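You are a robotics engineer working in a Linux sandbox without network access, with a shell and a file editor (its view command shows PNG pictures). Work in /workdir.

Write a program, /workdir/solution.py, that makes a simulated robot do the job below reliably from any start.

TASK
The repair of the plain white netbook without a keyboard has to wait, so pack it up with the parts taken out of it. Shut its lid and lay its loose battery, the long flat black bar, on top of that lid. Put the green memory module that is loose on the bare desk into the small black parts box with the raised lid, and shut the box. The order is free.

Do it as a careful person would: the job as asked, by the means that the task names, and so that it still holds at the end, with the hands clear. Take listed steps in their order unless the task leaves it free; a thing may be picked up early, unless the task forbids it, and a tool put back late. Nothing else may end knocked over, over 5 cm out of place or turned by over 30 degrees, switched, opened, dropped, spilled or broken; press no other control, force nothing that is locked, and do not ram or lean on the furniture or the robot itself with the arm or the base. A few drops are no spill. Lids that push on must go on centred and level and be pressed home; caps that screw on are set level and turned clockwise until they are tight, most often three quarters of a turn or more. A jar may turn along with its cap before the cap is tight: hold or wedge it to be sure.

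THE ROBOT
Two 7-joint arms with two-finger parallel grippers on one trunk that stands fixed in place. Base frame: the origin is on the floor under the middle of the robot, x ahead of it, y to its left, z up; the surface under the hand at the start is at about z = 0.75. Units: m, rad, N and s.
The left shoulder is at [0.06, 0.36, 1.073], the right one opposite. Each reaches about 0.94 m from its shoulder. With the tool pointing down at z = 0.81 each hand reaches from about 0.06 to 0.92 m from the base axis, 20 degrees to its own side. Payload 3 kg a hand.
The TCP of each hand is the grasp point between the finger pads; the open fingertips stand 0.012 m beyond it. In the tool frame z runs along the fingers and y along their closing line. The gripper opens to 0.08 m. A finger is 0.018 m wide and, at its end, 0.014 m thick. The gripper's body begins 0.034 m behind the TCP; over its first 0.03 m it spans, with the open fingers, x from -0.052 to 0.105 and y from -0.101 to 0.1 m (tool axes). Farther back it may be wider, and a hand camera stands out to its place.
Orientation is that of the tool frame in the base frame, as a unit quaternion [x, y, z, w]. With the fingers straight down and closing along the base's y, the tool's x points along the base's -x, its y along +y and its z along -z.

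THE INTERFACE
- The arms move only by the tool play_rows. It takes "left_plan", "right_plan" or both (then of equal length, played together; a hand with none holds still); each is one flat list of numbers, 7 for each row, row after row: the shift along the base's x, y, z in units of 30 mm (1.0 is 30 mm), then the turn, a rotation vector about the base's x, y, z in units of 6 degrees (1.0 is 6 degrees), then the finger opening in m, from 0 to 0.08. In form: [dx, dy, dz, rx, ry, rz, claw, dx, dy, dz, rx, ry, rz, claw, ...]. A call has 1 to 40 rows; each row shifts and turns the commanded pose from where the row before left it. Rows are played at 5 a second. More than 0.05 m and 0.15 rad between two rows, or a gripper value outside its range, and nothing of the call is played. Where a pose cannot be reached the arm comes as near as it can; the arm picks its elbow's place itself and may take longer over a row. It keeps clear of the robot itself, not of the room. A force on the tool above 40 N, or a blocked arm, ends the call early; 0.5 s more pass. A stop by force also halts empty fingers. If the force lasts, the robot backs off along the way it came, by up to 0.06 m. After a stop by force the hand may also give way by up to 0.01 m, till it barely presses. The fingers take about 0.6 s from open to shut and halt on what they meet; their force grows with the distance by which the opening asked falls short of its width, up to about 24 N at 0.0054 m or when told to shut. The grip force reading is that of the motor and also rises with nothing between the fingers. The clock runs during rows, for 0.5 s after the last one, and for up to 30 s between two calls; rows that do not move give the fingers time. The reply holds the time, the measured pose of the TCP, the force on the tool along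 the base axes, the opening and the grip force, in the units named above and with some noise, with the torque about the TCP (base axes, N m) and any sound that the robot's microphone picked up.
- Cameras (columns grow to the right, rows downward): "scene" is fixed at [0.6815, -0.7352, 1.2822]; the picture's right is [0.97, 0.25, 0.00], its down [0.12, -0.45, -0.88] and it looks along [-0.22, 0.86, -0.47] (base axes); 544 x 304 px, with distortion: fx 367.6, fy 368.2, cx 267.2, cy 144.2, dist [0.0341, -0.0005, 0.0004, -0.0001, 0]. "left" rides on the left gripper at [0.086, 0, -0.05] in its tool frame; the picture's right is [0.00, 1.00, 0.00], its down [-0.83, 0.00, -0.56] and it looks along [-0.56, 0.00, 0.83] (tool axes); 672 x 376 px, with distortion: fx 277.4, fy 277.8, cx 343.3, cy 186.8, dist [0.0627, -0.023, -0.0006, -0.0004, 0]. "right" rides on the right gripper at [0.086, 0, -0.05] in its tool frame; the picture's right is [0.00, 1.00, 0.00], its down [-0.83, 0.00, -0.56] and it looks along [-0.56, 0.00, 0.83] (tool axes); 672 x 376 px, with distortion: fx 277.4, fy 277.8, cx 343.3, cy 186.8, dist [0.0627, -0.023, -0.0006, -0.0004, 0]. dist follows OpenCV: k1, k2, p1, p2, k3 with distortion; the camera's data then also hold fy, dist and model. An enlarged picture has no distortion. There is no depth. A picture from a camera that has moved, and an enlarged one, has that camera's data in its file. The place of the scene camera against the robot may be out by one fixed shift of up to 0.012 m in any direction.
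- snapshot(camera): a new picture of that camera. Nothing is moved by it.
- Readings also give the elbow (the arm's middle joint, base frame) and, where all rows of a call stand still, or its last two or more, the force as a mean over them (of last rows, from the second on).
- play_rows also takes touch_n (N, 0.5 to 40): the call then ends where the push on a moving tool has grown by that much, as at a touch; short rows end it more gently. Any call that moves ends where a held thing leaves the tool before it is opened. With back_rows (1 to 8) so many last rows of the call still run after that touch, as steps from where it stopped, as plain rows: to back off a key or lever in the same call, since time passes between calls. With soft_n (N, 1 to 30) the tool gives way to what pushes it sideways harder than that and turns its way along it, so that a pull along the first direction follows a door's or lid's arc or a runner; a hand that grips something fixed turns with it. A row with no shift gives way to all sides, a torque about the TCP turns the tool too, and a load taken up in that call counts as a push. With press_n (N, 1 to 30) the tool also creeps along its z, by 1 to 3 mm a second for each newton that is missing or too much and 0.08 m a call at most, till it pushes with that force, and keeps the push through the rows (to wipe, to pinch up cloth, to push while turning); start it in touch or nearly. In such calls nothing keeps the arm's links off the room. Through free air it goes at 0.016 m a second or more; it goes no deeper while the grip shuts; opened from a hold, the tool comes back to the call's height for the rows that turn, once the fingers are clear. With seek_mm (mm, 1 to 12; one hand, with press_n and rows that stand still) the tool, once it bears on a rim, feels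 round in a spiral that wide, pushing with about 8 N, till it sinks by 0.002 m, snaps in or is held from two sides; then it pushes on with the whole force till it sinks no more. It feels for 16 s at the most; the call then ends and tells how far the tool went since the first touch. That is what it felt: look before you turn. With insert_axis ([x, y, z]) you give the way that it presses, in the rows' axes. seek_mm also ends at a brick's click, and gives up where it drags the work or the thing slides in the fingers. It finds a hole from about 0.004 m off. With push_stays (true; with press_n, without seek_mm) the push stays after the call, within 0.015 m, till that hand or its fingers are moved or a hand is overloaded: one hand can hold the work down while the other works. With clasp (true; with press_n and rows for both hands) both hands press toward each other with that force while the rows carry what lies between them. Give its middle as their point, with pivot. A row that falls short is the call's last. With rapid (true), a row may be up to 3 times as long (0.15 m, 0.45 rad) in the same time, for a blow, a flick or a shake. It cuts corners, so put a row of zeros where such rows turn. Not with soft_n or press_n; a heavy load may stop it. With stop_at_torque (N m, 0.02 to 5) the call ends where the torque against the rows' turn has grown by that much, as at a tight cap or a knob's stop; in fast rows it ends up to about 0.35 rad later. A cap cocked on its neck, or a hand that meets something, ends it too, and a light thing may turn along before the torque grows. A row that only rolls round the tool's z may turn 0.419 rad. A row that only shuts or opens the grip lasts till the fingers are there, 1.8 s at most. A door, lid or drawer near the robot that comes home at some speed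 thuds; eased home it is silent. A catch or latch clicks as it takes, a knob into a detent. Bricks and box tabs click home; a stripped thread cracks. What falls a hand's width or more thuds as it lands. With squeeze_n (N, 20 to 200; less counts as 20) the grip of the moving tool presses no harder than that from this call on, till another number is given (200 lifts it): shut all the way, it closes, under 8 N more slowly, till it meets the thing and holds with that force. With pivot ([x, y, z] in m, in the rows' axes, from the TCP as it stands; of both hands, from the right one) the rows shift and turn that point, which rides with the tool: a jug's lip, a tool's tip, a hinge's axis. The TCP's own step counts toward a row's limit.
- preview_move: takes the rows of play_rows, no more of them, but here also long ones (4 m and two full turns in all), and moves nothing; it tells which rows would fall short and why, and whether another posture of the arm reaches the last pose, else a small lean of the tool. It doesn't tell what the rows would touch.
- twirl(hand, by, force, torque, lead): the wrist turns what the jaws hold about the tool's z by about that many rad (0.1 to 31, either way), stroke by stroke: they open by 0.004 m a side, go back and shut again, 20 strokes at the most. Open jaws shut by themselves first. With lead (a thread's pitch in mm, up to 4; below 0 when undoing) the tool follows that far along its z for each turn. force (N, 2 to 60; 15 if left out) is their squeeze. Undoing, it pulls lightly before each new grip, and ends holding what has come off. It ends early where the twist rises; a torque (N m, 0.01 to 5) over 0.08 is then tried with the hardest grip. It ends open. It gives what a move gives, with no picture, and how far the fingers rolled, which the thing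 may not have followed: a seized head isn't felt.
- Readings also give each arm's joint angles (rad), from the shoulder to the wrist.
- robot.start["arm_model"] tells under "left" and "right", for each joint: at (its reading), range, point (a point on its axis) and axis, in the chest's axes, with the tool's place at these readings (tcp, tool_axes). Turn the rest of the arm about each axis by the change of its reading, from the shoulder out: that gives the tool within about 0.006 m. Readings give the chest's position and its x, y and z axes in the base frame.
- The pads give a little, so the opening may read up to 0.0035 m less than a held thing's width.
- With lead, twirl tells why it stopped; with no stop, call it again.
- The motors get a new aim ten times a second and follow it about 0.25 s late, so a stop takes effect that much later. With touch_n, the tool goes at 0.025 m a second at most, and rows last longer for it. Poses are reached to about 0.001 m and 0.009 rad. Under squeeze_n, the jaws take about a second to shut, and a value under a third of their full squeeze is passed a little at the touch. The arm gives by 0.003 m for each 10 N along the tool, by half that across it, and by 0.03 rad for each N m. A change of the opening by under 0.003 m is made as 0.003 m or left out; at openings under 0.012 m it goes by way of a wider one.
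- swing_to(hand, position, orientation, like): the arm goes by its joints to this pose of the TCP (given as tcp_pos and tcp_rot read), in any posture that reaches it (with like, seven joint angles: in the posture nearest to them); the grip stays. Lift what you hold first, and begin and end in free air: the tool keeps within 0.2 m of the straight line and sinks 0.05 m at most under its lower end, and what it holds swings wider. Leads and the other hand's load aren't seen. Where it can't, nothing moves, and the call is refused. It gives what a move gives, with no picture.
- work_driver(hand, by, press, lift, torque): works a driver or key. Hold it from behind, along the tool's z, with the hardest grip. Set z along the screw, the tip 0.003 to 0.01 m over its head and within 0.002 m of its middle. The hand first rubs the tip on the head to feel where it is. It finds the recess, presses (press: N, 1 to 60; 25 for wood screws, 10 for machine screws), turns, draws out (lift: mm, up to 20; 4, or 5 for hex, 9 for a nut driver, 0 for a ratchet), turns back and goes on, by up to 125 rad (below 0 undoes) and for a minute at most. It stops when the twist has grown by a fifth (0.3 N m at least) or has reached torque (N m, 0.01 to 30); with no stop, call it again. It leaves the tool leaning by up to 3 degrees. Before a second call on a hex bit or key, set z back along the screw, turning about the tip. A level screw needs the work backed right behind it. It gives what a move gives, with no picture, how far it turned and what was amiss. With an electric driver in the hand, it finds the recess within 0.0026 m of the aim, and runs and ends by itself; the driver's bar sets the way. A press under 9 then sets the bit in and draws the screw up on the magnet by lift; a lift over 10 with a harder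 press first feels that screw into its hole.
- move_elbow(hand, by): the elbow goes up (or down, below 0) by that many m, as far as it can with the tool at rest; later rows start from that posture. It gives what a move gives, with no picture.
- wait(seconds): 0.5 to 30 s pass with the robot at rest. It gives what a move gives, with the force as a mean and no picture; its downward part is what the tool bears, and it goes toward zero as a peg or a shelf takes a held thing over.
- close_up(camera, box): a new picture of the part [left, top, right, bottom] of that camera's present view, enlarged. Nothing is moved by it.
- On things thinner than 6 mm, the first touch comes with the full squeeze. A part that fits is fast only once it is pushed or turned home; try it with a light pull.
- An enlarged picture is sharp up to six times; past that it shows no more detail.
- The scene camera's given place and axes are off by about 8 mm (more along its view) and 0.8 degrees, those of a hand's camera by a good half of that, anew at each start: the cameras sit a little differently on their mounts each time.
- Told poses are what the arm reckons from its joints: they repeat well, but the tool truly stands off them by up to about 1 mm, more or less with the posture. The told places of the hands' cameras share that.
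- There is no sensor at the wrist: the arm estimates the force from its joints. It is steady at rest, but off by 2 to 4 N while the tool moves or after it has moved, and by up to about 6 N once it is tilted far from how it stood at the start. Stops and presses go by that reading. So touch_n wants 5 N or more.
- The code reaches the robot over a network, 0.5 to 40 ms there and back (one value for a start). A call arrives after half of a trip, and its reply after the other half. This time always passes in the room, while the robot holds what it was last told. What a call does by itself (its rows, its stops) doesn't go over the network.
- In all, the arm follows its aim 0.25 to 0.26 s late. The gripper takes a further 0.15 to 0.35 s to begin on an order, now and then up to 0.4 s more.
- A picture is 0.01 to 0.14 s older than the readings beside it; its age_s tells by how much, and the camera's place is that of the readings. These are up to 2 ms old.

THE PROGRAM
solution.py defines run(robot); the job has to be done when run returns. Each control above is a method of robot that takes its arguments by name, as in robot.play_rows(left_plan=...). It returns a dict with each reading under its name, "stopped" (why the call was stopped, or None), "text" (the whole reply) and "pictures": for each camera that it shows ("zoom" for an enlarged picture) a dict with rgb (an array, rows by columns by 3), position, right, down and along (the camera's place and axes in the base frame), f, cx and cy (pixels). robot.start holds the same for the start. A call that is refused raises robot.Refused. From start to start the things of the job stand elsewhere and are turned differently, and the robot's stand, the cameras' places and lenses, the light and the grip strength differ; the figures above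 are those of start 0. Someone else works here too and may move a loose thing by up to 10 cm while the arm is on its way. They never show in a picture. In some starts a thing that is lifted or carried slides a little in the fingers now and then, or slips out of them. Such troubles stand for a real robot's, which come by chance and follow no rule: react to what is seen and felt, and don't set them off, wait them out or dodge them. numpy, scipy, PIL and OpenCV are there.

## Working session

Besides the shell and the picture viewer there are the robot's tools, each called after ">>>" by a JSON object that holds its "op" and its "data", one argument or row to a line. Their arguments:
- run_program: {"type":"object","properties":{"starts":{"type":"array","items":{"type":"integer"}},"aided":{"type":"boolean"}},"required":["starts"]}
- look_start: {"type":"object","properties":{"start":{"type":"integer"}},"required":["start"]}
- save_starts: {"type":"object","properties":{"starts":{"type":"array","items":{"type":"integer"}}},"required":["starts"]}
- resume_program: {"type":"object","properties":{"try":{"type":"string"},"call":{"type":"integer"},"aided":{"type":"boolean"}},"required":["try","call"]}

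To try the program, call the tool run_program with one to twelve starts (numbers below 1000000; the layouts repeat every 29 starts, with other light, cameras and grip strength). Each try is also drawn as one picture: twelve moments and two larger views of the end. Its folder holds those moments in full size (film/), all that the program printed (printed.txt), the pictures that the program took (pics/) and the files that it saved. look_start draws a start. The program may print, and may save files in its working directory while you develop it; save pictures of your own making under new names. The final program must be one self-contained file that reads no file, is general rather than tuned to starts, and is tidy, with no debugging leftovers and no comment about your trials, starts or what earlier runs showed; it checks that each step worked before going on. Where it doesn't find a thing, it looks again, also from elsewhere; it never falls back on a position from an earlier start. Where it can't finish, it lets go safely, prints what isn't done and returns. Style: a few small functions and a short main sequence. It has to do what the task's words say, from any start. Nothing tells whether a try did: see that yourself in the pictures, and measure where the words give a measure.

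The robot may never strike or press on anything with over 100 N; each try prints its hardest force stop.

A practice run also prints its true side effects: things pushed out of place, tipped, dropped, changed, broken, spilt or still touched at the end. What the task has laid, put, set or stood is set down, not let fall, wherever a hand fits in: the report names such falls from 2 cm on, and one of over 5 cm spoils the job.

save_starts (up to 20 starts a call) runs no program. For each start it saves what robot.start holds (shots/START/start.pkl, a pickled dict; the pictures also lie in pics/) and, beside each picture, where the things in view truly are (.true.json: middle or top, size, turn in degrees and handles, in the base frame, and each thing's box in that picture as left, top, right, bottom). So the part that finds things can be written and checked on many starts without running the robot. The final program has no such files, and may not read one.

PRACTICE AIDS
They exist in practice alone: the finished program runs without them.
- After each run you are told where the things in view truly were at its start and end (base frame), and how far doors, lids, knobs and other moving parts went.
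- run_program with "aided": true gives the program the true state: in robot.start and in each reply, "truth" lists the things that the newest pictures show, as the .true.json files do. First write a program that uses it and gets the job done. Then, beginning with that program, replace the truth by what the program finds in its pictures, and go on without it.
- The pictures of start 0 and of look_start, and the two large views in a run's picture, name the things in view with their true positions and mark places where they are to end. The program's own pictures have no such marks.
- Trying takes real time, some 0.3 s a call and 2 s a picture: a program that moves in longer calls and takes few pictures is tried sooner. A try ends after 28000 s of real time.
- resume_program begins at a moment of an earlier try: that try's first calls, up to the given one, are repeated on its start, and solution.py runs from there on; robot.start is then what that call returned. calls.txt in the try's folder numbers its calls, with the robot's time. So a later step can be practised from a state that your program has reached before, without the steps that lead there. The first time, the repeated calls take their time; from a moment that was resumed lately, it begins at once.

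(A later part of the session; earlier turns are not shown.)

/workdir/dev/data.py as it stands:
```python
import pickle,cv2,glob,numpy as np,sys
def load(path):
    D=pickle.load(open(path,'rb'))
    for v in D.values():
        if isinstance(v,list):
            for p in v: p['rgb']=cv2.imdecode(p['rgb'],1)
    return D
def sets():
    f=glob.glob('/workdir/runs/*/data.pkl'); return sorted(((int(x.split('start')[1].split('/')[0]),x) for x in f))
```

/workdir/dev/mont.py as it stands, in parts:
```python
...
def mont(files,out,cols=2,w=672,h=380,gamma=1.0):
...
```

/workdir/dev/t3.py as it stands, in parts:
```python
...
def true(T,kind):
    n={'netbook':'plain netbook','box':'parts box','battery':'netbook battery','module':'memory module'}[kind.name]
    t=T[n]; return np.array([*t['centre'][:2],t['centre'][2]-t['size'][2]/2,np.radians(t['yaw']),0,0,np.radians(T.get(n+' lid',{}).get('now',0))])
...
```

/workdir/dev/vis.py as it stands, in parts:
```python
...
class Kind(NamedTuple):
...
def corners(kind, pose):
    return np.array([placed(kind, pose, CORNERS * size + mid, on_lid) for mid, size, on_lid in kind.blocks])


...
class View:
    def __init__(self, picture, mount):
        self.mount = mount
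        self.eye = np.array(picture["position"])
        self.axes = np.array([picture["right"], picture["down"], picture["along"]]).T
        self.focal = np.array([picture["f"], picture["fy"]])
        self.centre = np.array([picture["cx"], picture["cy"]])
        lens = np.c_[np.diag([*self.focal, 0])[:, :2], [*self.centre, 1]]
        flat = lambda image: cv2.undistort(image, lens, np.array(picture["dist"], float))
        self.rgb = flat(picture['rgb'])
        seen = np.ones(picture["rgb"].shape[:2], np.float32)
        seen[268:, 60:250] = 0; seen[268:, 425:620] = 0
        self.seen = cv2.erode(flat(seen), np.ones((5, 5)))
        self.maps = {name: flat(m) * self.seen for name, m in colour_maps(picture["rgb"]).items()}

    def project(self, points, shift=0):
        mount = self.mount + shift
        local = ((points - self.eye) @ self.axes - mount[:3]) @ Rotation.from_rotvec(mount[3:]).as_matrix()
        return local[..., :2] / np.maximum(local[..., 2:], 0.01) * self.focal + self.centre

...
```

View /workdir/start0/pics/000_scene.png

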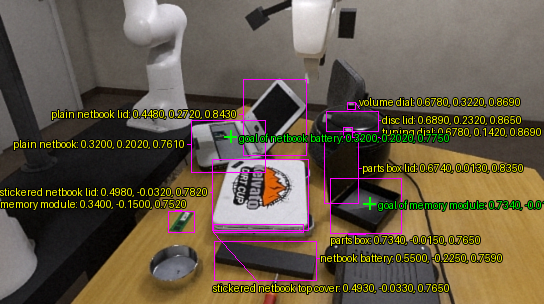

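```bash
cd /workdir/dev; cat > t4.py <<'E'
from data import *; from mont import mont
import sys
n=int(sys.argv[1]); D=load(dict(sets())[n])
ims=[p['rgb'][...,::-1].copy() for t in sys.argv[2].split(',') for p in D[t]]
mont(ims,'/workdir/view/m.png',3,560,314)
E
python3 t4.py 101 over,net,mod; cat base0.py | head -80; time python3 t3.py mod
```

```text
import numpy as np, cv2, pickle, time
from scipy.spatial.transform import Rotation as Rot
DOWN=np.diag([-1.,1,-1])
def rz(d): return Rot.from_euler('z',d,degrees=True).as_matrix()
def ry(d): return Rot.from_euler('y',d,degrees=True).as_matrix()
def rx(d): return Rot.from_euler('x',d,degrees=True).as_matrix()
def ori(yaw=0,pitch=0):
    "pitch>0: fingers point outward (away from the camera side)"
    return rz(yaw)@ry(-pitch)@DOWN
class Bot:
    def __init__(s,robot):
        s.r=robot; s.last=robot.start; s.claw={h:robot.start[h+'_opening'] for h in('left','right')}
        s.claw={h:min(.08,max(0,v)) for h,v in s.claw.items()}; s.n=0
    def pose(s,h): return np.array(s.last[h+'_tcp_pos']),Rot.from_quat(s.last[h+'_tcp_rot']).as_matrix()
    def path(s,h,poses,claw=None,step=.04,turn=.13,hold=0,**kw):
        if claw is not None: s.claw[h]=claw
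        p,R=s.pose(h); rows=[]
        for q,Q in poses:
            q=np.array(q,float); Q=R if Q is None else Q
            w=Rot.from_matrix(Q@R.T).as_rotvec()
            n=max(1,int(np.ceil(max(np.linalg.norm(q-p)/step,np.linalg.norm(w)/turn))))
            rows+=[[*((q-p)/n/.03),*(np.degrees(w)/n/6),s.claw[h]]]*n
            p,R=q,Q
        rows+=[[0]*6+[s.claw[h]]]*hold
        for i in range(0,len(rows),40):
            s.last=s.r.play_rows(**{h+'_plan':[float(v) for r in rows[i:i+40] for v in r]},**kw)
            if s.last['stopped']: break
        L=s.last
        print(h,'t',L['t'],'to',np.round(p,4),'at',L[h+'_tcp_pos'],'F',L[h+'_force'],'open',L[h+'_opening'],L[h+'_gripper_force'],'stop',L['stopped'],'pics',list(L.get('pictures',{})))
        return L
    def move(s,h,p,R=None,**kw): return s.path(h,[(p,R)],**kw)
    def snap(s,c,box=None):
        r=s.r.snapshot(camera=c) if box is None else s.r.close_up(camera=c,box=box)
        pickle.dump(r,open(f'p{s.n:02d}.pkl','wb')); s.n+=1
        return r
def truth(r,T):
    t=r.get('truth') or []
    if isinstance(t,dict): t=t.get('things',[])
    for x in t: T[x['name']]=x
    return T
mod   8 | #0 g0.27 s0.00 bad0.00 [656.  545.   -0.5 -42.    0.    0.    0. ] 0.2+0.1s | #0 g0.64 s0.55 bad0.23 [-1.4  1.4 -1.3 -0.3 -0.   0.   0. ] 0.0+0.3s 
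mod  15 | #0 g0.28 s0.45 bad0.00 [-10.4   5.1  -0.7   1.2   0.   -0.   -0. ] 0.1+0.4s | #2 g0.29 s0.90 bad0.25 [-0.3 -0.7 -0.7  0.2  0.   0.  -0. ] 0.0+0.4s 
mod 101 | #0 g0.36 s0.62 bad0.00 [-3.1  1.2 -0.7  0.9  0.1 -0.  -0. ] 0.1+0.4s | #2 g0.31 s0.89 bad0.25 [ 0.4  0.8 -0.7  0.1  0.  -0.   0. ] 0.0+0.3s 
mod 102 | #0 g0.41 s0.66 bad0.00 [-0.9  4.8 -0.6 -1.5  0.1 -0.   0. ] 0.1+0.3s | #0 g0.51 s0.67 bad0.25 [-2.   1.2 -0.9 -0.6  0.1  0.  -0. ] 0.0+0.3s 
mod 103 | #0 g0.32 s0.51 bad0.00 [-0.7 -0.9 -0.5 -0.4  0.1 -0.   0. ] 0.1+0.3s | #0 g0.66 s0.74 bad0.25 [ 0.   0.8 -1.7 -0.6  0.  -0.  -0. ] 0.0+0.3s 
mod 104 | #0 g0.44 s0.72 bad0.00 [-2.5  1.8 -0.3  0.   0.1  0.   0. ] 0.2+0.6s | #2 g0.35 s0.89 bad0.25 [ 1.3  1.3 -1.2 -0.4  0.  -0.  -0. ] 0.0+0.3s 
mod 105 | #0 g0.35 s0.59 bad0.00 [ 2.7  1.2 -0.4 -0.6  0.   0.   0. ] 0.1+0.6s | #0 g0.61 s0.51 bad0.29 [-1.1  0.9 -0.9 -0.4 -0.  -0.  -0. ] 0.0+0.3s 
mod 106 | #0 g0.25 s0.35 bad0.35 [-72.2 401.8  -0.2  30.5   0.   -0.    0. ] 0.1+0.4s | #0 g0.37 s0.54 bad0.25 [-1.3  1.  -0.4  0.1  0.   0.   0. ] 0.0+0.4s 
mod 107 | #0 g0.27 s0.00 bad0.00 [ 653.  -333.    -0.5   42.     0.     0.     0. ] 0.1+0.1s | #0 g0.51 s0.88 bad0.25 [ 2.   1.2 -1.3 -0.3  0.  -0.1 -0. ] 0.0+0.3s 
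mod 108 | #0 g0.31 s0.54 bad0.00 [ 0.4 -1.5 -0.2 -1.7  0.   0.  -0. ] 0.1+0.3s | #0 g0.48 s0.84 bad0.25 [-0.3  0.9 -1.3  0.3  0.1  0.   0. ] 0.0+0.3s 
mod 109 | #0 g0.31 s0.62 bad0.34 [ 0.5 -0.8 -0.6 -0.9  0.   0.  -0. ] 0.2+0.6s | #0 g0.48 s0.77 bad0.25 [-0.8 -0.3 -2.  -0.4  0.   0.  -0. ] 0.0+0.3s 
mod 110 | #2 g0.26 s0.46 bad0.00 [ 0.2 -2.1 -1.   0.2  0.   0.  -0. ] 0.1+0.3s | #2 g0.25 s0.85 bad0.23 [ 2.4 -1.2 -2.5 -0.   0.   0.  -0. ] 0.0+0.3s 
mod 111 | #0 g0.29 s0.51 bad0.00 [-0.2 -0.3 -0.7 -0.1  0.1  0.   0. ] 0.1+0.3s | #0 g0.50 s0.73 bad0.25 [-2.3 -1.  -2.2 -0.4 -0.   0.   0. ] 0.0+0.3s 
mod 112 | #4 g0.26 s0.56 bad0.00 [-3.9 -2.9 -0.9  0.7  0.1 -0.   0. ] 0.1+0.2s | #0 g0.38 s0.89 bad0.17 [-0.9 -0.3 -1.5  0.3  0.  -0.  -0. ] 0.0+0.4s 
real	0m17.721s
user	0m18.260s
sys	0m0.853s
```

View /workdir/view/m.png

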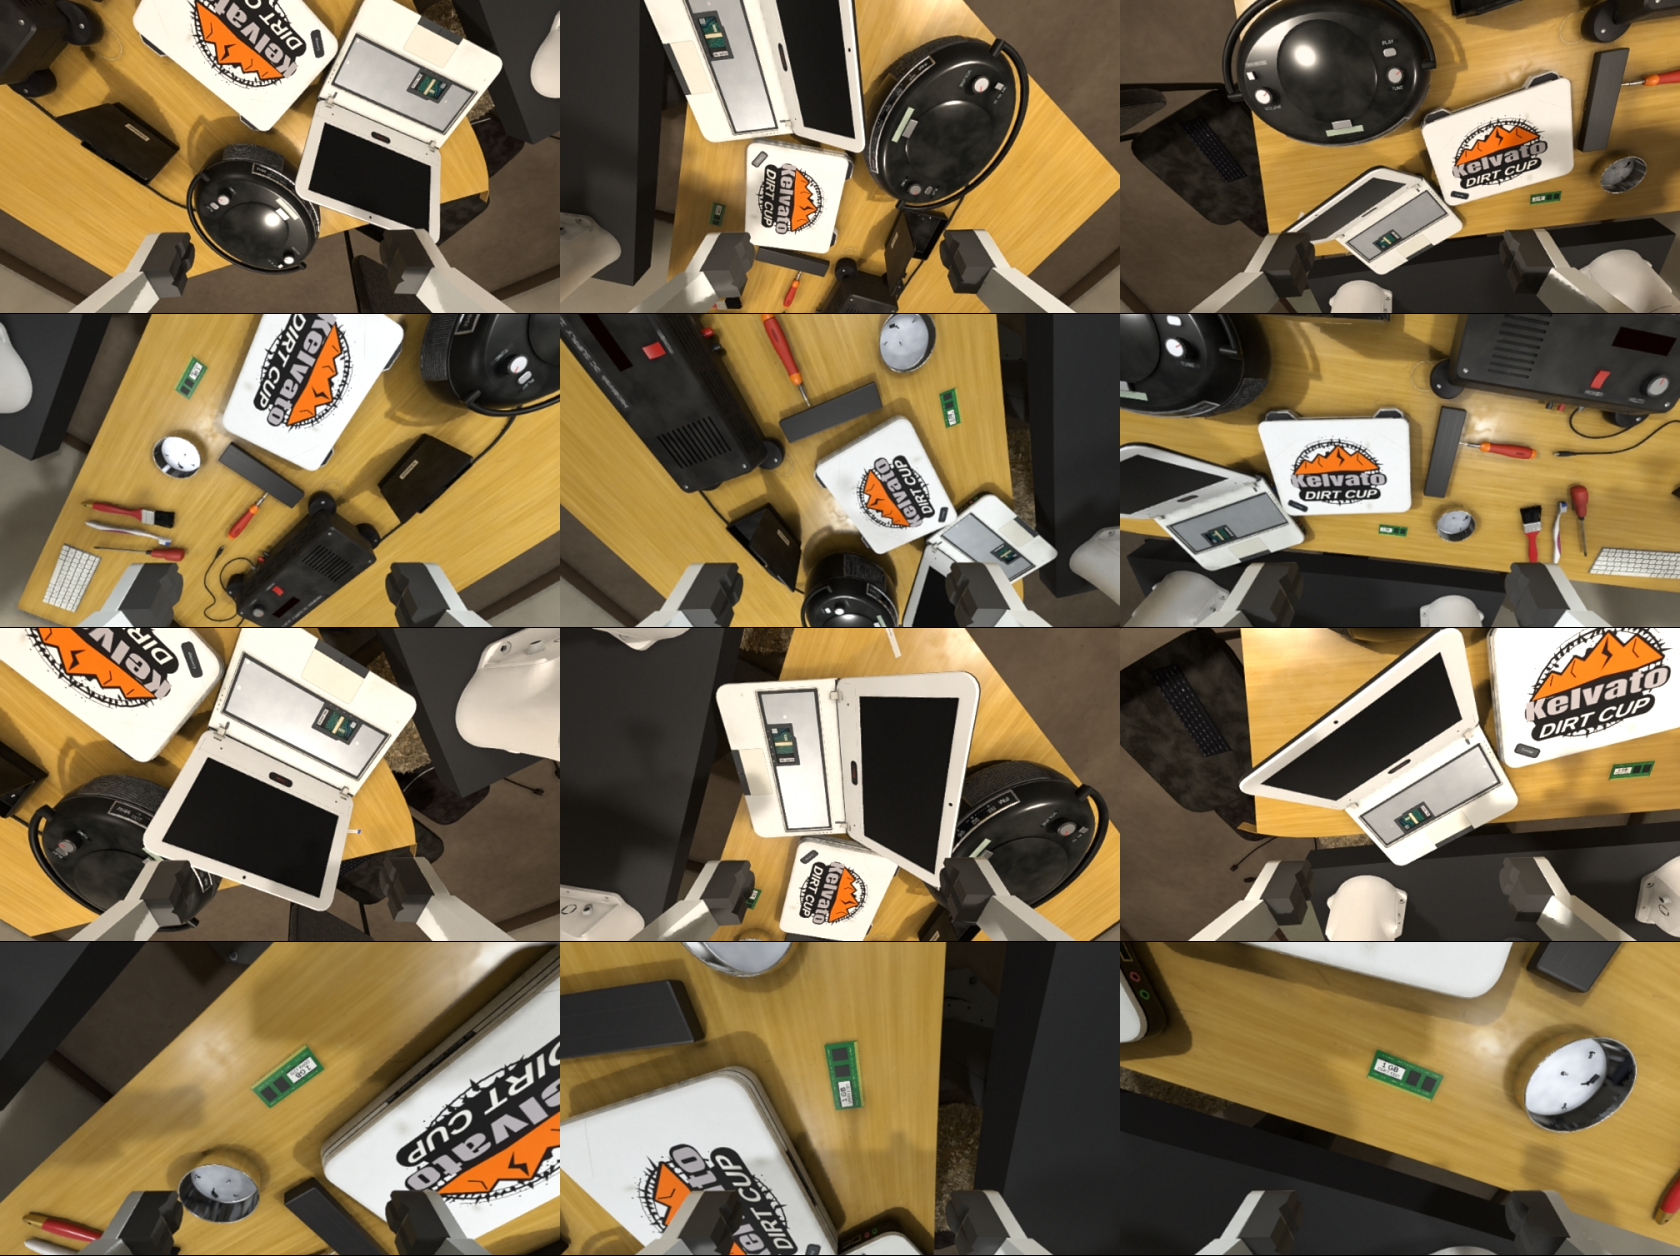

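```bash
cd /workdir/dev; cat > t5.py <<'E'
from t3 import *; from mont import mont
ims=[]
for n in (8,105,106,107):
    D=load(dict(sets())[n]); t=true(D['truth'],MODULE)
    for p in D['over'][3:]+D['mod']:
        v=View(p,np.zeros(6)); c=v.project(t[:3]).astype(int); r=25 if any(p is q for q in D['over']) else 60
        def crop(im): return cv2.getRectSubPix(im,(2*r,2*r),(float(c[0]),float(c[1])))
        a=crop(v.rgb[...,::-1].copy()); m=crop((np.dstack([v.maps['white'],v.maps['green'],v.maps['wood']])*255).astype(np.uint8))
        ims.append(np.vstack([a,m]))
mont(ims,'/workdir/view/m.png',12,130,260)
E
python3 t5.py
```

```text
(no output)
```

View /workdir/view/m.png

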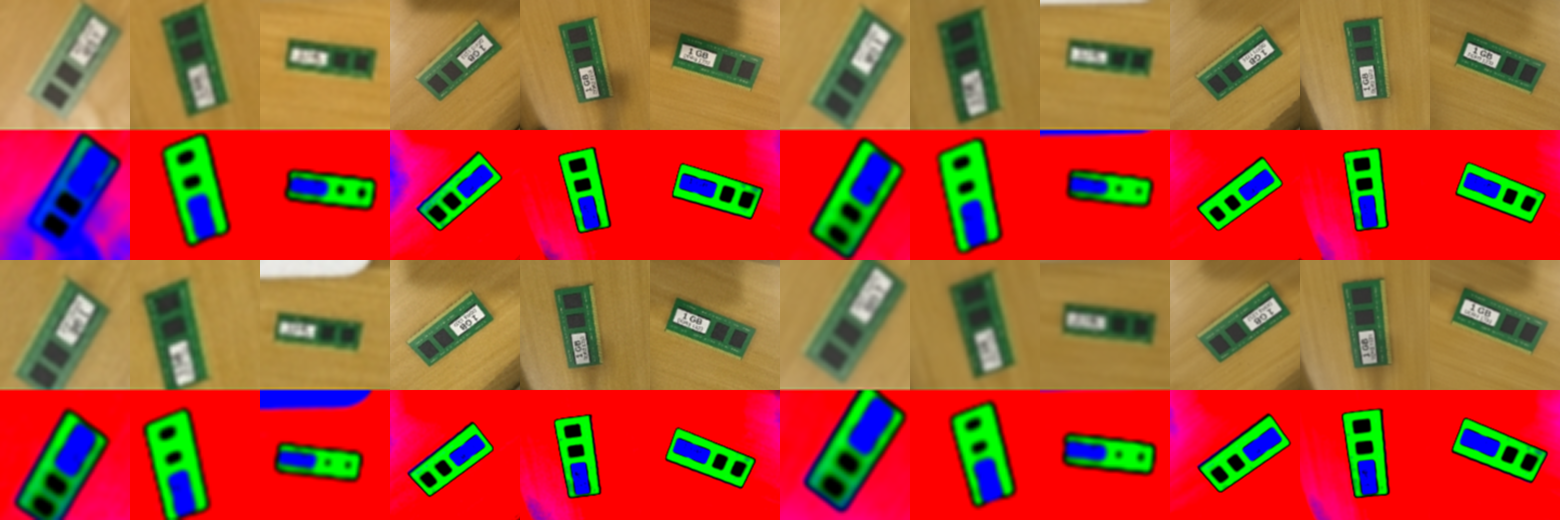

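```bash
cd /workdir/dev; cat > t6.py <<'E'
from t3 import *; from mont import mont
K=Kind("netbook","white",(((0,0,0.012),(0.262,0.182,0.024),False),((0,0.0857-0.089,0.032),(0.262,0.178,0.01),True),((0, -0.012, 0.028), (0.222, 0.125, 0.001), True)),0.006,(0,0.0857,0.032),(2.3,))
ims=[]
for n in (101,107):
    D=load(dict(sets())[n]); t=true(D['truth'],NETBOOK)
    if n==101: print(D['truth']['plain netbook'],D['truth']['plain netbook lid'])
    for p in D['net']:
        v=View(p,np.zeros(6)); a=v.rgb[...,::-1].copy()
        for b in corners(K,t): cv2.polylines(a,[cv2.convexHull(np.int32(v.project(b)*16))],True,(255,0,255),1,16,4)
        m=(np.dstack([v.maps['white'],v.maps['green'],v.maps['wood']])*255).astype(np.uint8)
        ims.append(np.vstack([a,m]))
mont(ims,'/workdir/view/m.png',3,600,672)
E
python3 t6.py
```

```text
{'name': 'plain netbook', 'centre': [0.32, 0.202, 0.761], 'size': [0.266, 0.184, 0.022], 'yaw': -61.0, 'tilt': 0, 'foot_top_z': [0.75, 0.772]} {'name': 'plain netbook lid', 'centre': [0.448, 0.272, 0.843], 'handles': [[0.504, 0.303, 0.909]], 'moves': 'turns', 'axis': [-0.48, 0.88, 0.0], 'pivot': [0.395, 0.243, 0.782], 'now': 134.3, 'shut_open': [0.0, 115.0]}
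```

View /workdir/view/m.png

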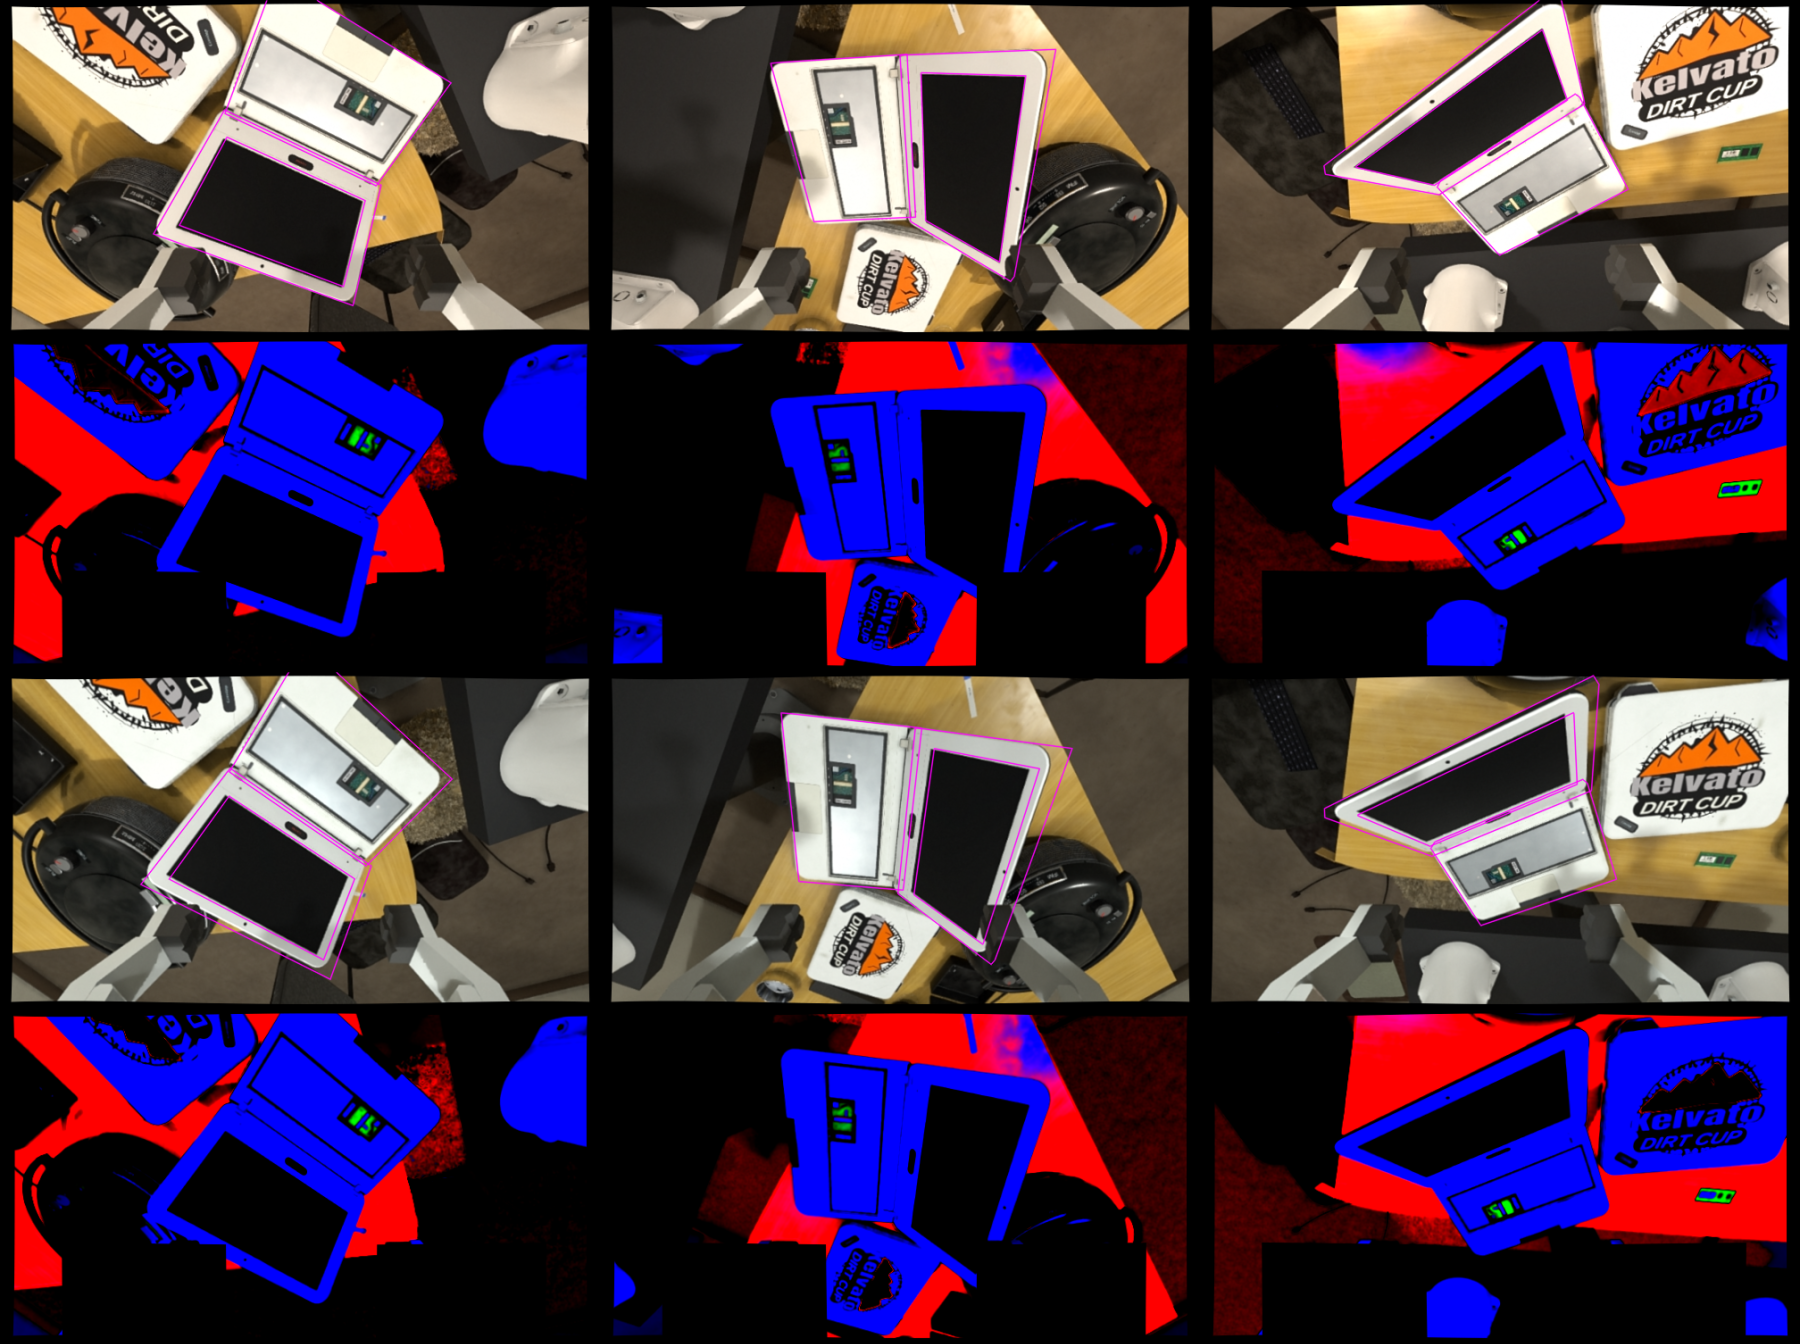

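```bash
mkdir -p /workdir/dev/parts; cd /workdir/dev; cat > parts/a_models.py <<'E'
"""Pack up the plain netbook: shut it, lay its battery on it, and shut its memory module in the box.

A pose is [x, y, z, yaw, lean x, lean y]; a thing's pose ends with the angle of its lid.
Each frame has z up. A lid's hinge runs along x on the +y side; a hand's camera sits on its -x side.
"""

from functools import cache
from itertools import product
from typing import NamedTuple

import cv2
import numpy as np
from scipy.optimize import differential_evolution, least_squares
from scipy.spatial.transform import Rotation

DESK = 0.75
UP = np.array([0.0, 0.0, 1.0])
CUBE = np.array(list(product((-0.5, 0.5), repeat=3)))


class Setback(Exception):
    """A step did not go as planned."""


class Kind(NamedTuple):
    name: str
    colour: str
    blocks: tuple  # (middle, size) of the body, then of the shut lid
    rim: float  # how far inside the outline its colour is looked for
    heights: tuple = (0,)  # where above the desk it may rest
    hinge: tuple = (0, 0, 0)
    angles: tuple = (0,)


NETBOOK = Kind("netbook", "white", (((0, 0, 0.013), (0.262, 0.18, 0.026)), ((0, -0.003, 0.032), (0.262, 0.178, 0.01))),
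               0.01, hinge=(0, 0.086, 0.032), angles=(0, 0.5, 1, 1.4, 1.7, 2, 2.2, 2.4))
BOX = Kind("parts box", "dark", (((0, 0, 0.015), (0.136, 0.11, 0.03)), ((0, 0, 0.033), (0.136, 0.11, 0.004))),
           0.012, hinge=(0, 0.055, 0.031), angles=(0, 0.8, 1.55, 1.8))
BATTERY = Kind("battery", "dark", (((0, 0, 0.009), (0.188, 0.046, 0.018)),), 0.01, (0, 0.02, 0.038))
MODULE = Kind("memory module", "green", (((0, 0, 0.001), (0.068, 0.03, 0.002)),), 0.006, tuple(np.arange(0, 0.13, 0.01)))


def ramp(value, zero, one):
    return np.clip((value - zero) / (one - zero), 0, 1)


def wrap(angle):
    return (angle + np.pi) % (2 * np.pi) - np.pi


def heading(angle):
    return np.array([np.cos(angle), np.sin(angle), 0])


def frame(pose):
    """The axes of a pose as columns; its -z is tipped toward its lean."""
    return (Rotation.from_rotvec([pose[5], -pose[4], 0]) * Rotation.from_rotvec(pose[3] * UP)).as_matrix()


class Thing:
    """A kind of thing at a pose, with the origin and axes of its body and of its lid."""

    def __init__(self, kind, pose):
        self.kind, self.pose = kind, np.array(pose, float)
        self.at, self.axes, self.angle = self.pose[:3], frame(pose), pose[6]
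        self.hinge = self.at + self.axes @ kind.hinge
        lid = self.axes @ Rotation.from_rotvec([-self.angle, 0, 0]).as_matrix()
        frames = (self.at, self.axes), (self.hinge - lid @ kind.hinge, lid)
        self.blocks = [(origin + axes @ middle, axes, np.array(size))
                       for (origin, axes), (middle, size) in zip(frames, kind.blocks)]

    def opened(self, angle):
        return Thing(self.kind, [*self.pose[:6], angle])

    def corners(self):
        return [middle + CUBE * size @ axes.T for middle, axes, size in self.blocks]

    def gap(self, points):
        """Each point's distance from the thing, negative inside it."""
        beyond = np.array([abs((points - middle) @ axes) - size / 2 for middle, axes, size in self.blocks])
        return (np.linalg.norm(beyond.clip(0), axis=-1) + beyond.max(axis=-1).clip(None, 0)).min(axis=0)

E
cat > parts/b_vision.py <<'E'

def colour_maps(rgb):
    """How far each pixel is wood, white, green or dark, judged against the desk's own colour."""
    image = cv2.GaussianBlur(rgb.astype(np.float32), (0, 0), 0.8)
    yellow = image[..., :2].min(axis=2) - image[..., 2]
    desk = np.median(image[yellow >= 0.7 * np.percentile(yellow, 98)], axis=0)
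    r, g, b = np.moveaxis(image / desk * np.float32([0.72, 0.54, 0.25]) + 0.01, 2, 0)
    wood = ramp(b / g, 0.8, 0.65) * ramp(g / r, 0.5, 0.6) * ramp(g / r, 1, 0.9) * ramp(r, 0.18, 0.28)
    white = ramp(b, 0.3, 0.55) * (1 - wood)
    green = ramp(r / g, 0.95, 0.65) * ramp(b / g, 1.1, 0.9) * ramp(g, 0.06, 0.12)
    outlines, _ = cv2.findContours(np.uint8(green > 0.4), cv2.RETR_EXTERNAL, cv2.CHAIN_APPROX_SIMPLE)
    for outline in outlines:
        cv2.fillConvexPoly(green, cv2.convexHull(outline), 1)
    return {"wood": wood, "white": white, "green": green, "dark": np.clip(1 - wood - white - green, 0, 1)}


class View:
    """A hand camera's picture as undistorted colour maps, without what the given blocks hide."""

    def __init__(self, camera, picture, hiding):
        self.camera, self.eye = camera, np.array(picture["position"])
        self.axes = np.array([picture["right"], picture["down"], picture["along"]]).T
        self.focal, self.centre = np.array([picture["f"], picture["fy"]]), np.array([picture["cx"], picture["cy"]])
        lens = np.c_[np.diag([*self.focal, 0])[:, :2], [*self.centre, 1]], np.array(picture["dist"], float)
        seen = cv2.undistort(np.ones(picture["rgb"].shape[:2], np.float32), *lens)
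        for block in hiding:
            cv2.fillConvexPoly(seen, cv2.convexHull(np.int32(self.project(block))), 0)
        self.seen = cv2.erode(seen, np.ones((5, 5)))
        self.maps = {name: cv2.undistort(m, *lens) * self.seen for name, m in colour_maps(picture["rgb"]).items()}

    def project(self, points, mount=np.zeros(6)):
        """Pixels of points, for a camera that is shifted and turned on its mount by that much."""
        local = ((points - self.eye) @ self.axes - mount[:3]) @ Rotation.from_rotvec(mount[3:]).as_matrix()
        return local[..., :2] / np.maximum(local[..., 2:], 0.01) * self.focal + self.centre

    def read(self, colour, pixels):
        return [cv2.remap(m, np.float32(pixels), None, cv2.INTER_LINEAR) for m in (self.maps[colour], self.seen)]


def probes(thing, grow):
    """Points round the edge of each block, that far outside it."""
    ring = np.array([p for a in (-0.5, 0.5) for b in np.linspace(-0.4, 0.4, 5) for p in ((a, b, 0), (b, a, 0))])
    return np.vstack([middle + ring * (size + 2 * grow) @ axes.T for middle, axes, size in thing.blocks])


def guesses(views, kind, centre, radius):
    """The few poses at which the views show the kind's colour inside its outline and not outside."""
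    cell = kind.rim / 2 + 0.001
    pad, n = int(0.3 / cell), int(2 * radius / cell)
    ticks = np.arange(-pad, n + pad) * cell - radius
    grid = np.stack(np.meshgrid(centre[0] + ticks, centre[1] + ticks, 0, indexing="ij"), -1)[:, :, 0]

    @cache
    def layer(level):
        colour, seen = np.sum([v.read(kind.colour, v.project(grid + UP * level * cell)) for v in views], axis=0)
        return (colour - seen / 2) / (seen + 0.5)

    def total(points):
        return sum(layer(k)[pad + i:pad + i + n, pad + j:pad + j + n] for i, j, k in np.int32(np.rint(points / cell)))

    found, best = [], []
    for height, angle, yaw in product(kind.heights, kind.angles, np.radians(range(0, 360 if kind.hinge[1] else 180, 6))):
        pose = np.array([0, 0, DESK + height, yaw, 0, 0, angle])
        thing = Thing(kind, pose)
        score = total(probes(thing, -kind.rim)) - total(probes(thing, kind.rim))
        pose[:2] = grid[pad:, pad:][np.unravel_index(score.argmax(), score.shape)][:2]
        found.append((score.max() * (1 - height), pose))
    for _, pose in sorted(found, key=lambda f: -f[0]):
        if all(np.linalg.norm(pose[:2] - p[:2]) > 0.03 or abs(wrap(pose - p))[3:].max() > 0.5 for p in best):
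            best.append(pose)
    return best[:8]


def edges(view, mount, thing, reach):
    """For points along the thing's outline: their mix of its corners, the normal, the edge's pixel, its strength."""
    pixels = view.project(np.vstack(thing.corners()), mount)
    hulls = [8 * b + cv2.convexHull(np.float32(pixels[8 * b:8 * b + 8]), returnPoints=False)[:, 0]
             for b in range(len(thing.blocks))]
    unit, mixes, normals = np.eye(len(pixels)), [], []
    for a, b in (pair for hull in hulls for pair in zip(hull, np.roll(hull, -1))):
        side = pixels[b] - pixels[a]
        length = np.linalg.norm(side)
        normal = np.array([side[1], -side[0]]) / length
        for t in np.linspace(0.1, 0.9, min(int(length / 7), 20)):
            outside = pixels[a] + t * side + 3 * normal
            if all(cv2.pointPolygonTest(np.float32(pixels[hull]), tuple(outside), False) < 0 for hull in hulls):
                mixes.append(unit[a] * (1 - t) + unit[b] * t)
                normals.append(normal)
    mixes, normals = np.array(mixes or [unit[0]]), np.array(normals or [(0, 0)])
    steps = np.arange(-reach - 2, reach + 2.1, 0.5)
    line = view.project(mixes @ np.vstack(thing.corners()), mount)[:, None] + steps[:, None] * normals[:, None]
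    value, seen = view.read(thing.kind.colour, line)
    drop = (value[:, :-8] + value[:, 2:-6] - value[:, 6:-2] - value[:, 8:]) / 2
    best = (drop * (1 - 0.3 * (steps[4:-4] / reach) ** 2)).argmax(axis=1)
    rows = np.flatnonzero(seen.min(axis=1) > 0.9)
    return mixes[rows], normals[rows], line[rows, best[rows] + 4], drop[rows, best[rows]] > 0.35


def fit(views, kind, guess):
    """Pull a guess, and the cameras' mounts with it, onto the edges. Gives the share that fits, and the thing."""
    spread = np.array([0.05, 0.05, 0.002, 0.5, 0.015, 0.015, 0.3] + 2 * ([0.003] * 3 + [0.005] * 3))

    def unpack(x):
        return Thing(kind, guess + (x * spread)[:7]), dict(zip(("left", "right"), (x * spread)[7:].reshape(2, 6)))

    def misses(x, soft):
        thing, mounts = unpack(x)
        corners = np.vstack(thing.corners())
        miss = np.concatenate([((v.project(mix @ corners, mounts[v.camera]) - edge) * normal).sum(axis=1)[strong]
                               for v, (mix, normal, edge, strong) in zip(views, matches)])
        return np.r_[2 * x, np.sign(miss) * np.sqrt(np.log1p((miss / soft) ** 2)) * soft]

    x = np.zeros(len(spread))
    for reach in (14, 9, 5, 3, 2):
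        thing, mounts = unpack(x)
        matches = [edges(v, mounts[v.camera], thing, reach) for v in views]
        x = least_squares(misses, x, args=[reach / 3], max_nfev=8).x
    strong = np.concatenate([match[3] for match in matches])
    return strong.sum() / (len(strong) + 10), unpack(x)[0]

E
cat > t7.py <<'E'
from data import *; import time
exec(open('parts/a_models.py').read()+open('parts/b_vision.py').read())
np.set_printoptions(precision=1,suppress=True,linewidth=200)
def true(T,kind):
    n={'netbook':'plain netbook','battery':'netbook battery'}.get(kind.name,kind.name)
    t=T[n]; return np.array([*t['centre'][:2],t['centre'][2]-t['size'][2]/2,np.radians(t['yaw']),0,0,np.radians(T.get(n+' lid',{}).get('now',0))])
def err(p,t,kind):
    e=p-t; e[3]=wrap(e[3]) if kind.hinge[1] else wrap(2*e[3])/2
    return np.r_[e[:3]*1000,np.degrees(e[3:])]
def mkview(p,o=.08):
    R=Rotation.from_quat(p['quat']).as_matrix()*[-1,1,-1]
    return View(p['hand'],p,[p['tcp']+(CUBE*(.026,.03,.056)+(0,s*(o/2+.012),.012))@R.T for s in(-1,1)])
if __name__=='__main__':
  for kind,tag in ((NETBOOK,'net'),(BOX,'box'),(BATTERY,'bat'),(MODULE,'mod')):
    if len(sys.argv)>1 and tag not in sys.argv[1]: continue
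    for n,f in sets():
        D=load(f); t=true(D['truth'],kind); out=f'{tag} {n:3d} '
        for tg,c,r in(('over',(.6,0),.45),(tag,t[:2]+.03,.16)):
            V=[mkview(p) for p in D[tg]]; t0=time.time()
            G=guesses(V,kind,c,r); t1=time.time()
            F=[fit(V,kind,g) for g in G]; i=int(np.argmax([x[0] for x in F])); ok=[abs(err(x[1].pose,t,kind)[[0,1,3,6]]).max()<12 for x in F]
            out+=f"| #{i} s{F[i][0]:.2f} bad{max([x[0] for x,o in zip(F,ok) if not o]+[0]):.2f} {err(F[i][1].pose,t,kind)[[0,1,2,3,6]]} {t1-t0:.1f}+{time.time()-t1:.1f}s "
        print(out,flush=True)
E
export OMP_NUM_THREADS=1; (python3 t7.py net,mod > /tmp/a.txt 2>&1 &  python3 t7.py box,bat >/tmp/b.txt 2>&1; wait); cat /tmp/a.txt /tmp/b.txt
```

```text
net   8 | #1 s0.71 bad0.71 [ 186.  -233.     1.3  -18.9 -131.2] 0.9+1.7s | #2 s0.85 bad0.71 [ 0.2  0.2  1.3 -0.3 -3.6] 0.3+1.1s 
net  15 | #4 s0.82 bad0.74 [-2.1 -0.1  0.5 -0.4 -1.1] 0.9+1.6s | #2 s0.85 bad0.71 [ 0.6 -0.4  0.1 -0.  -3.9] 0.3+1.1s 
net 101 | #5 s0.80 bad0.72 [-3.6 -2.   1.3 -0.2 -0.6] 1.0+1.8s | #2 s0.85 bad0.71 [ 0.  -1.6  1.   0.1 -3.7] 0.3+1.1s 
net 102 | #4 s0.82 bad0.73 [-2.7  1.5 -0.7 -0.5 -1.5] 0.9+1.7s | #1 s0.85 bad0.72 [-0.4  0.4  0.5 -0.3 -3.8] 0.3+1.1s 
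net 103 | #4 s0.82 bad0.74 [-1.9  1.3  0.5 -0.8 -1.5] 1.0+1.6s | #2 s0.86 bad0.71 [-0.4 -0.3  1.  -0.3 -3.8] 0.3+1.1s 
net 104 | #7 s0.81 bad0.72 [-2.  -0.2  1.3 -0.5 -1.1] 1.0+1.7s | #2 s0.85 bad0.69 [-0.9 -0.6  1.  -0.4 -3.4] 0.3+1.1s 
net 105 | #5 s0.80 bad0.72 [-2.8  0.1 -0.1 -0.1 -1.1] 0.9+1.6s | #2 s0.83 bad0.72 [ 0.7  0.2  3.   0.  -3.7] 0.3+1.0s 
net 106 | #4 s0.81 bad0.74 [-2.5  0.8  0.5 -0.3 -1.2] 1.0+1.7s | #2 s0.85 bad0.71 [ 0.6  0.4  2.4 -0.1 -3.6] 0.3+1.1s 
net 107 | #4 s0.78 bad0.68 [-0.9  0.5 -1.5 -0.5 -2. ] 0.9+1.7s | #2 s0.84 bad0.71 [ 0.   0.  -2.3 -0.2 -4.1] 0.3+1.1s 
net 108 | #4 s0.82 bad0.76 [-0.8 -0.9  2.7 -0.3 -1.8] 1.0+1.8s | #2 s0.84 bad0.71 [ 0.4 -0.8  2.8 -0.1 -3.9] 0.4+1.2s 
net 109 | #4 s0.82 bad0.76 [ 0.1 -1.6  0.6 -0.6 -1.9] 1.0+1.8s | #2 s0.84 bad0.70 [ 1.  -1.2  1.1 -0.3 -3.8] 0.3+1.2s 
net 110 | #7 s0.80 bad0.74 [-3.3 -2.1 -1.9  0.2 -0.8] 1.0+1.7s | #2 s0.85 bad0.71 [ 0.4 -0.6 -0.2  0.3 -3.9] 0.3+1.1s 
net 111 | #4 s0.82 bad0.73 [-0.7 -0.1 -1.1 -0.7 -1.1] 1.0+1.7s | #2 s0.86 bad0.71 [ 0.8 -0.3 -0.5 -0.3 -3.8] 0.4+1.2s 
net 112 | #4 s0.80 bad0.73 [-3.6  1.5  0.7 -0.9 -0.2] 1.0+1.7s | #2 s0.85 bad0.71 [-1.   0.   1.4 -0.9 -3.8] 0.4+1.1s 
mod   8 | #2 s0.61 bad0.34 [ 1.4  0.1 -0.3  1.2 -0. ] 0.9+1.0s | #1 s0.89 bad0.25 [-0.3  0.1 -2.4 -0.3 -0. ] 0.2+0.7s 
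mod  15 | #1 s0.70 bad0.34 [ 1.7 -2.2  9.2 -0.4 -0. ] 0.9+1.0s | #2 s0.90 bad0.00 [ 0.7 -0.8  7.7  1.4 -0. ] 0.2+0.4s 
mod 101 | #0 s0.76 bad0.35 [-4.1  0.9 -0.9  0.4  0. ] 0.8+1.1s | #0 s0.90 bad0.26 [ 0.7  0.9 -0.1  0.1 -0. ] 0.2+0.7s 
mod 102 | #0 s0.77 bad0.42 [ 0.8 -0.4 -0.6  2.3  0. ] 0.8+1.1s | #0 s0.90 bad0.25 [-0.9  0.2 -1.9 -0.8 -0. ] 0.2+0.8s 
mod 103 | #2 s0.62 bad0.34 [-0.5  1.8 -0.5  1.8 -0. ] 0.9+1.1s | #0 s0.90 bad0.26 [ 1.2  0.8 -1.8 -0.5 -0. ] 0.2+0.7s 
mod 104 | #2 s0.82 bad0.45 [-0.9  2.1 -0.7 -2.  -0. ] 0.8+1.1s | #0 s0.90 bad0.27 [ 2.2  1.3 -1.2 -0.5  0. ] 0.2+0.7s 
mod 105 | #1 s0.74 bad0.32 [ 3.6 -0.5 -0.4  0.2  0. ] 0.9+1.1s | #2 s0.89 bad0.25 [-0.1  0.  -1.6 -0.4 -0. ] 0.2+0.7s 
mod 106 | #2 s0.75 bad0.54 [ 5.4 -3.3 -0.2  0.9 -0. ] 0.8+1.1s | #1 s0.90 bad0.26 [-0.2  0.1 -1.4  0.3 -0. ] 0.2+0.6s 
mod 107 | #0 s0.73 bad0.39 [ 0.9  1.6 -0.9 -0.2 -0. ] 0.8+0.9s | #0 s0.90 bad0.27 [ 2.5  1.3 -0.9  0.3 -0. ] 0.2+0.7s 
mod 108 | #0 s0.62 bad0.36 [ 1.9 -2.   9.3 -2.1 -0. ] 0.8+0.9s | #1 s0.90 bad0.26 [ 0.   0.9  7.3  1.1 -0. ] 0.2+0.6s 
mod 109 | #2 s0.67 bad0.37 [ 0.2 -1.6 -0.7 -2.   0. ] 0.8+1.0s | #0 s0.90 bad0.26 [ 0.6 -0.4 -2.1  0.4 -0. ] 0.2+0.6s 
mod 110 | #0 s0.67 bad0.24 [ 0.9 -2.1 -1.3  0.6  0. ] 0.7+0.8s | #0 s0.90 bad0.00 [ 0.3 -1.4 -2.5 -0.2 -0. ] 0.2+0.4s 
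mod 111 | #6 s0.68 bad0.35 [-1.6 -0.4 -0.9  4.   0. ] 0.7+1.0s | #0 s0.90 bad0.26 [-1.2 -1.1 -2.3 -0.4  0. ] 0.2+0.6s 
mod 112 | #0 s0.75 bad0.38 [-4.5 -1.8 -0.9 -0.1  0. ] 0.7+0.9s | #0 s0.90 bad0.00 [-0.  -0.3 -1.5  0.1  0. ] 0.2+0.3s 
box   8 | #0 s0.83 bad0.83 [   0.1    5.2   -3.1  178.  -113.4] 0.4+1.4s | #6 s0.81 bad0.73 [ 1.7  1.  -4.4 -0.   1.8] 0.2+1.7s 
box  15 | #4 s0.64 bad0.64 [   3.9    2.3   -0.9    1.  -103.6] 0.4+1.5s | #4 s0.80 bad0.79 [-0.9 -0.4 -1.6 -0.1  0.8] 0.2+1.7s 
box 101 | #2 s0.72 bad0.71 [ 3.9 -0.   0.6 -0.2 -2.2] 0.4+1.4s | #1 s0.73 bad0.73 [  0.1   0.6   0.5 179.7 -96. ] 0.2+1.7s 
box 102 | #6 s0.82 bad0.66 [ 1.4 -2.5 -2.2 -0.5  1.5] 0.4+1.5s | #2 s0.79 bad0.71 [-2.2 -0.8 -2.1 -1.   0. ] 0.2+1.7s 
box 103 | #6 s0.79 bad0.74 [ 2.1  1.6 -0.6  0.1 -1.3] 0.4+1.4s | #4 s0.78 bad0.74 [ 0.6  1.2 -1.9 -0.5 -0.1] 0.2+1.7s 
box 104 | #3 s0.63 bad0.63 [  -3.5   -3.     1.1 -179.4  -88.6] 0.4+1.4s | #2 s0.67 bad0.67 [  -1.7   -1.4   -0.3 -179.6  -90. ] 0.2+1.7s 
box 105 | #0 s0.68 bad0.68 [   7.2   -3.9   -2.2    0.1 -107.9] 0.4+1.4s | #2 s0.78 bad0.72 [ 1.6 -1.4 -3.1 -0.1  1. ] 0.2+1.7s 
box 106 | #1 s0.85 bad0.85 [   0.6   -1.2   -3.6  179.2 -109.9] 0.4+1.3s | #2 s0.89 bad0.80 [ 1.5  0.9 -3.2  0.6  0.8] 0.2+1.7s 
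box 107 | #0 s0.78 bad0.78 [   1.     2.4   -0.2 -179.3 -109. ] 0.4+1.4s | #2 s0.77 bad0.74 [ 1.8 -0.3 -1.2  0.5 -0.2] 0.2+1.6s 
box 108 | #0 s0.70 bad0.70 [   6.6    0.5   -0.4 -179.2 -104.5] 0.4+1.4s | #0 s0.72 bad0.72 [   0.5    1.1   -0.1 -179.3 -104.2] 0.2+1.7s 
box 109 | #1 s0.74 bad0.74 [   3.6   -1.6   -0.3 -179.8 -105.6] 0.4+1.5s | #2 s0.81 bad0.75 [ 0.6 -0.9 -1.1  0.  -0.1] 0.2+1.8s 
box 110 | #5 s0.47 bad0.47 [ -17.7    0.2    1.7 -179.4 -102.3] 0.4+1.5s | #4 s0.77 bad0.71 [-1.6 -0.8 -3.3  0.6  0. ] 0.2+1.8s 
box 111 | #1 s0.79 bad0.79 [  -0.4    1.7   -2.3  179.3 -107.2] 0.4+1.5s | #5 s0.77 bad0.71 [-0.9  0.8 -2.9 -0.7 -0.4] 0.2+1.7s 
box 112 | #7 s0.78 bad0.75 [ 1.3 -3.2  0.9 -1.6 -2.3] 0.4+1.5s | #2 s0.80 bad0.79 [-1.  -1.3 -1.4 -0.2  1.3] 0.2+1.8s 
bat   8 | #1 s0.94 bad0.43 [-0.7  0.4 -1.2 -0.2  0. ] 0.1+1.2s | #0 s0.94 bad0.42 [-0.5 -0.3 -2.9  0.   0. ] 0.0+0.8s 
bat  15 | #0 s0.94 bad0.51 [-0.5 -1.9 -1.1  0.1 -0. ] 0.1+1.2s | #0 s0.94 bad0.41 [-0.6 -0.8  0.3  0.4 -0. ] 0.0+0.9s 
bat 101 | #0 s0.93 bad0.42 [-0.6 -1.4 -0.5 -0.5 -0. ] 0.1+1.2s | #0 s0.94 bad0.43 [-0.8  0.8 16.3 -0.4 -0. ] 0.0+0.9s 
bat 102 | #0 s0.92 bad0.44 [-4.1 -0.7 -1.2 -1.1 -0. ] 0.1+1.2s | #0 s0.94 bad0.44 [-1.6  0.1 -1.6 -0.9  0. ] 0.0+0.9s 
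bat 103 | #0 s0.95 bad0.52 [-2.1 -0.5 -1.3 -0.7 -0. ] 0.1+1.2s | #0 s0.94 bad0.44 [ 0.2  0.4 -0.9 -0.6  0. ] 0.0+0.9s 
bat 104 | #0 s0.93 bad0.50 [-0.1  0.3 -0.1 -0.3 -0. ] 0.1+1.2s | #0 s0.92 bad0.43 [ 1.1  1.  -0.1  0.  -0. ] 0.0+0.8s 
bat 105 | #0 s0.91 bad0.39 [-1.1 -1.5 -0.2 -0.8 -0. ] 0.1+1.2s | #0 s0.94 bad0.40 [ 0.1 -1.8 -3.4 -0.7  0. ] 0.0+0.9s 
bat 106 | #0 s0.94 bad0.54 [-0.5  0.1 -0.  -0.1  0. ] 0.1+1.2s | #0 s0.94 bad0.38 [-0.3 -0.7 -2.7 -0.3  0. ] 0.0+0.8s 
bat 107 | #0 s0.95 bad0.50 [ 2.1  0.6 -2.5 -0.3 -0. ] 0.1+1.2s | #0 s0.94 bad0.38 [1.1 1.2 0.2 0.1 0. ] 0.0+0.9s 
bat 108 | #0 s0.91 bad0.48 [-4.   2.4 17.2  0.1 -0. ] 0.1+1.2s | #0 s0.94 bad0.38 [-0.2  0.6 14.6 -0.   0. ] 0.0+0.8s 
bat 109 | #0 s0.94 bad0.48 [ 0.6 -2.5 -1.1 -0.9 -0. ] 0.1+1.2s | #0 s0.94 bad0.41 [-0.4 -0.7 -1.8 -0.1  0. ] 0.0+0.8s 
bat 110 | #0 s0.94 bad0.52 [ 0.3 -2.7 -2.2 -0.1  0. ] 0.1+1.2s | #0 s0.94 bad0.40 [-0.7 -1.6 -2.1 -0.2 -0. ] 0.0+0.9s 
bat 111 | #0 s0.94 bad0.38 [-3.  -1.9 -2.1 -0.5 -0. ] 0.1+1.1s | #0 s0.94 bad0.40 [-2.1 -1.3 -1.9 -0.5  0. ] 0.0+0.8s 
bat 112 | #0 s0.95 bad0.57 [-2.3 -2.5 -1.5 -0.3 -0. ] 0.1+1.2s | #0 s0.94 bad0.37 [-1.9 -0.3 -0.3 -0.  -0. ] 0.0+0.8s 
```

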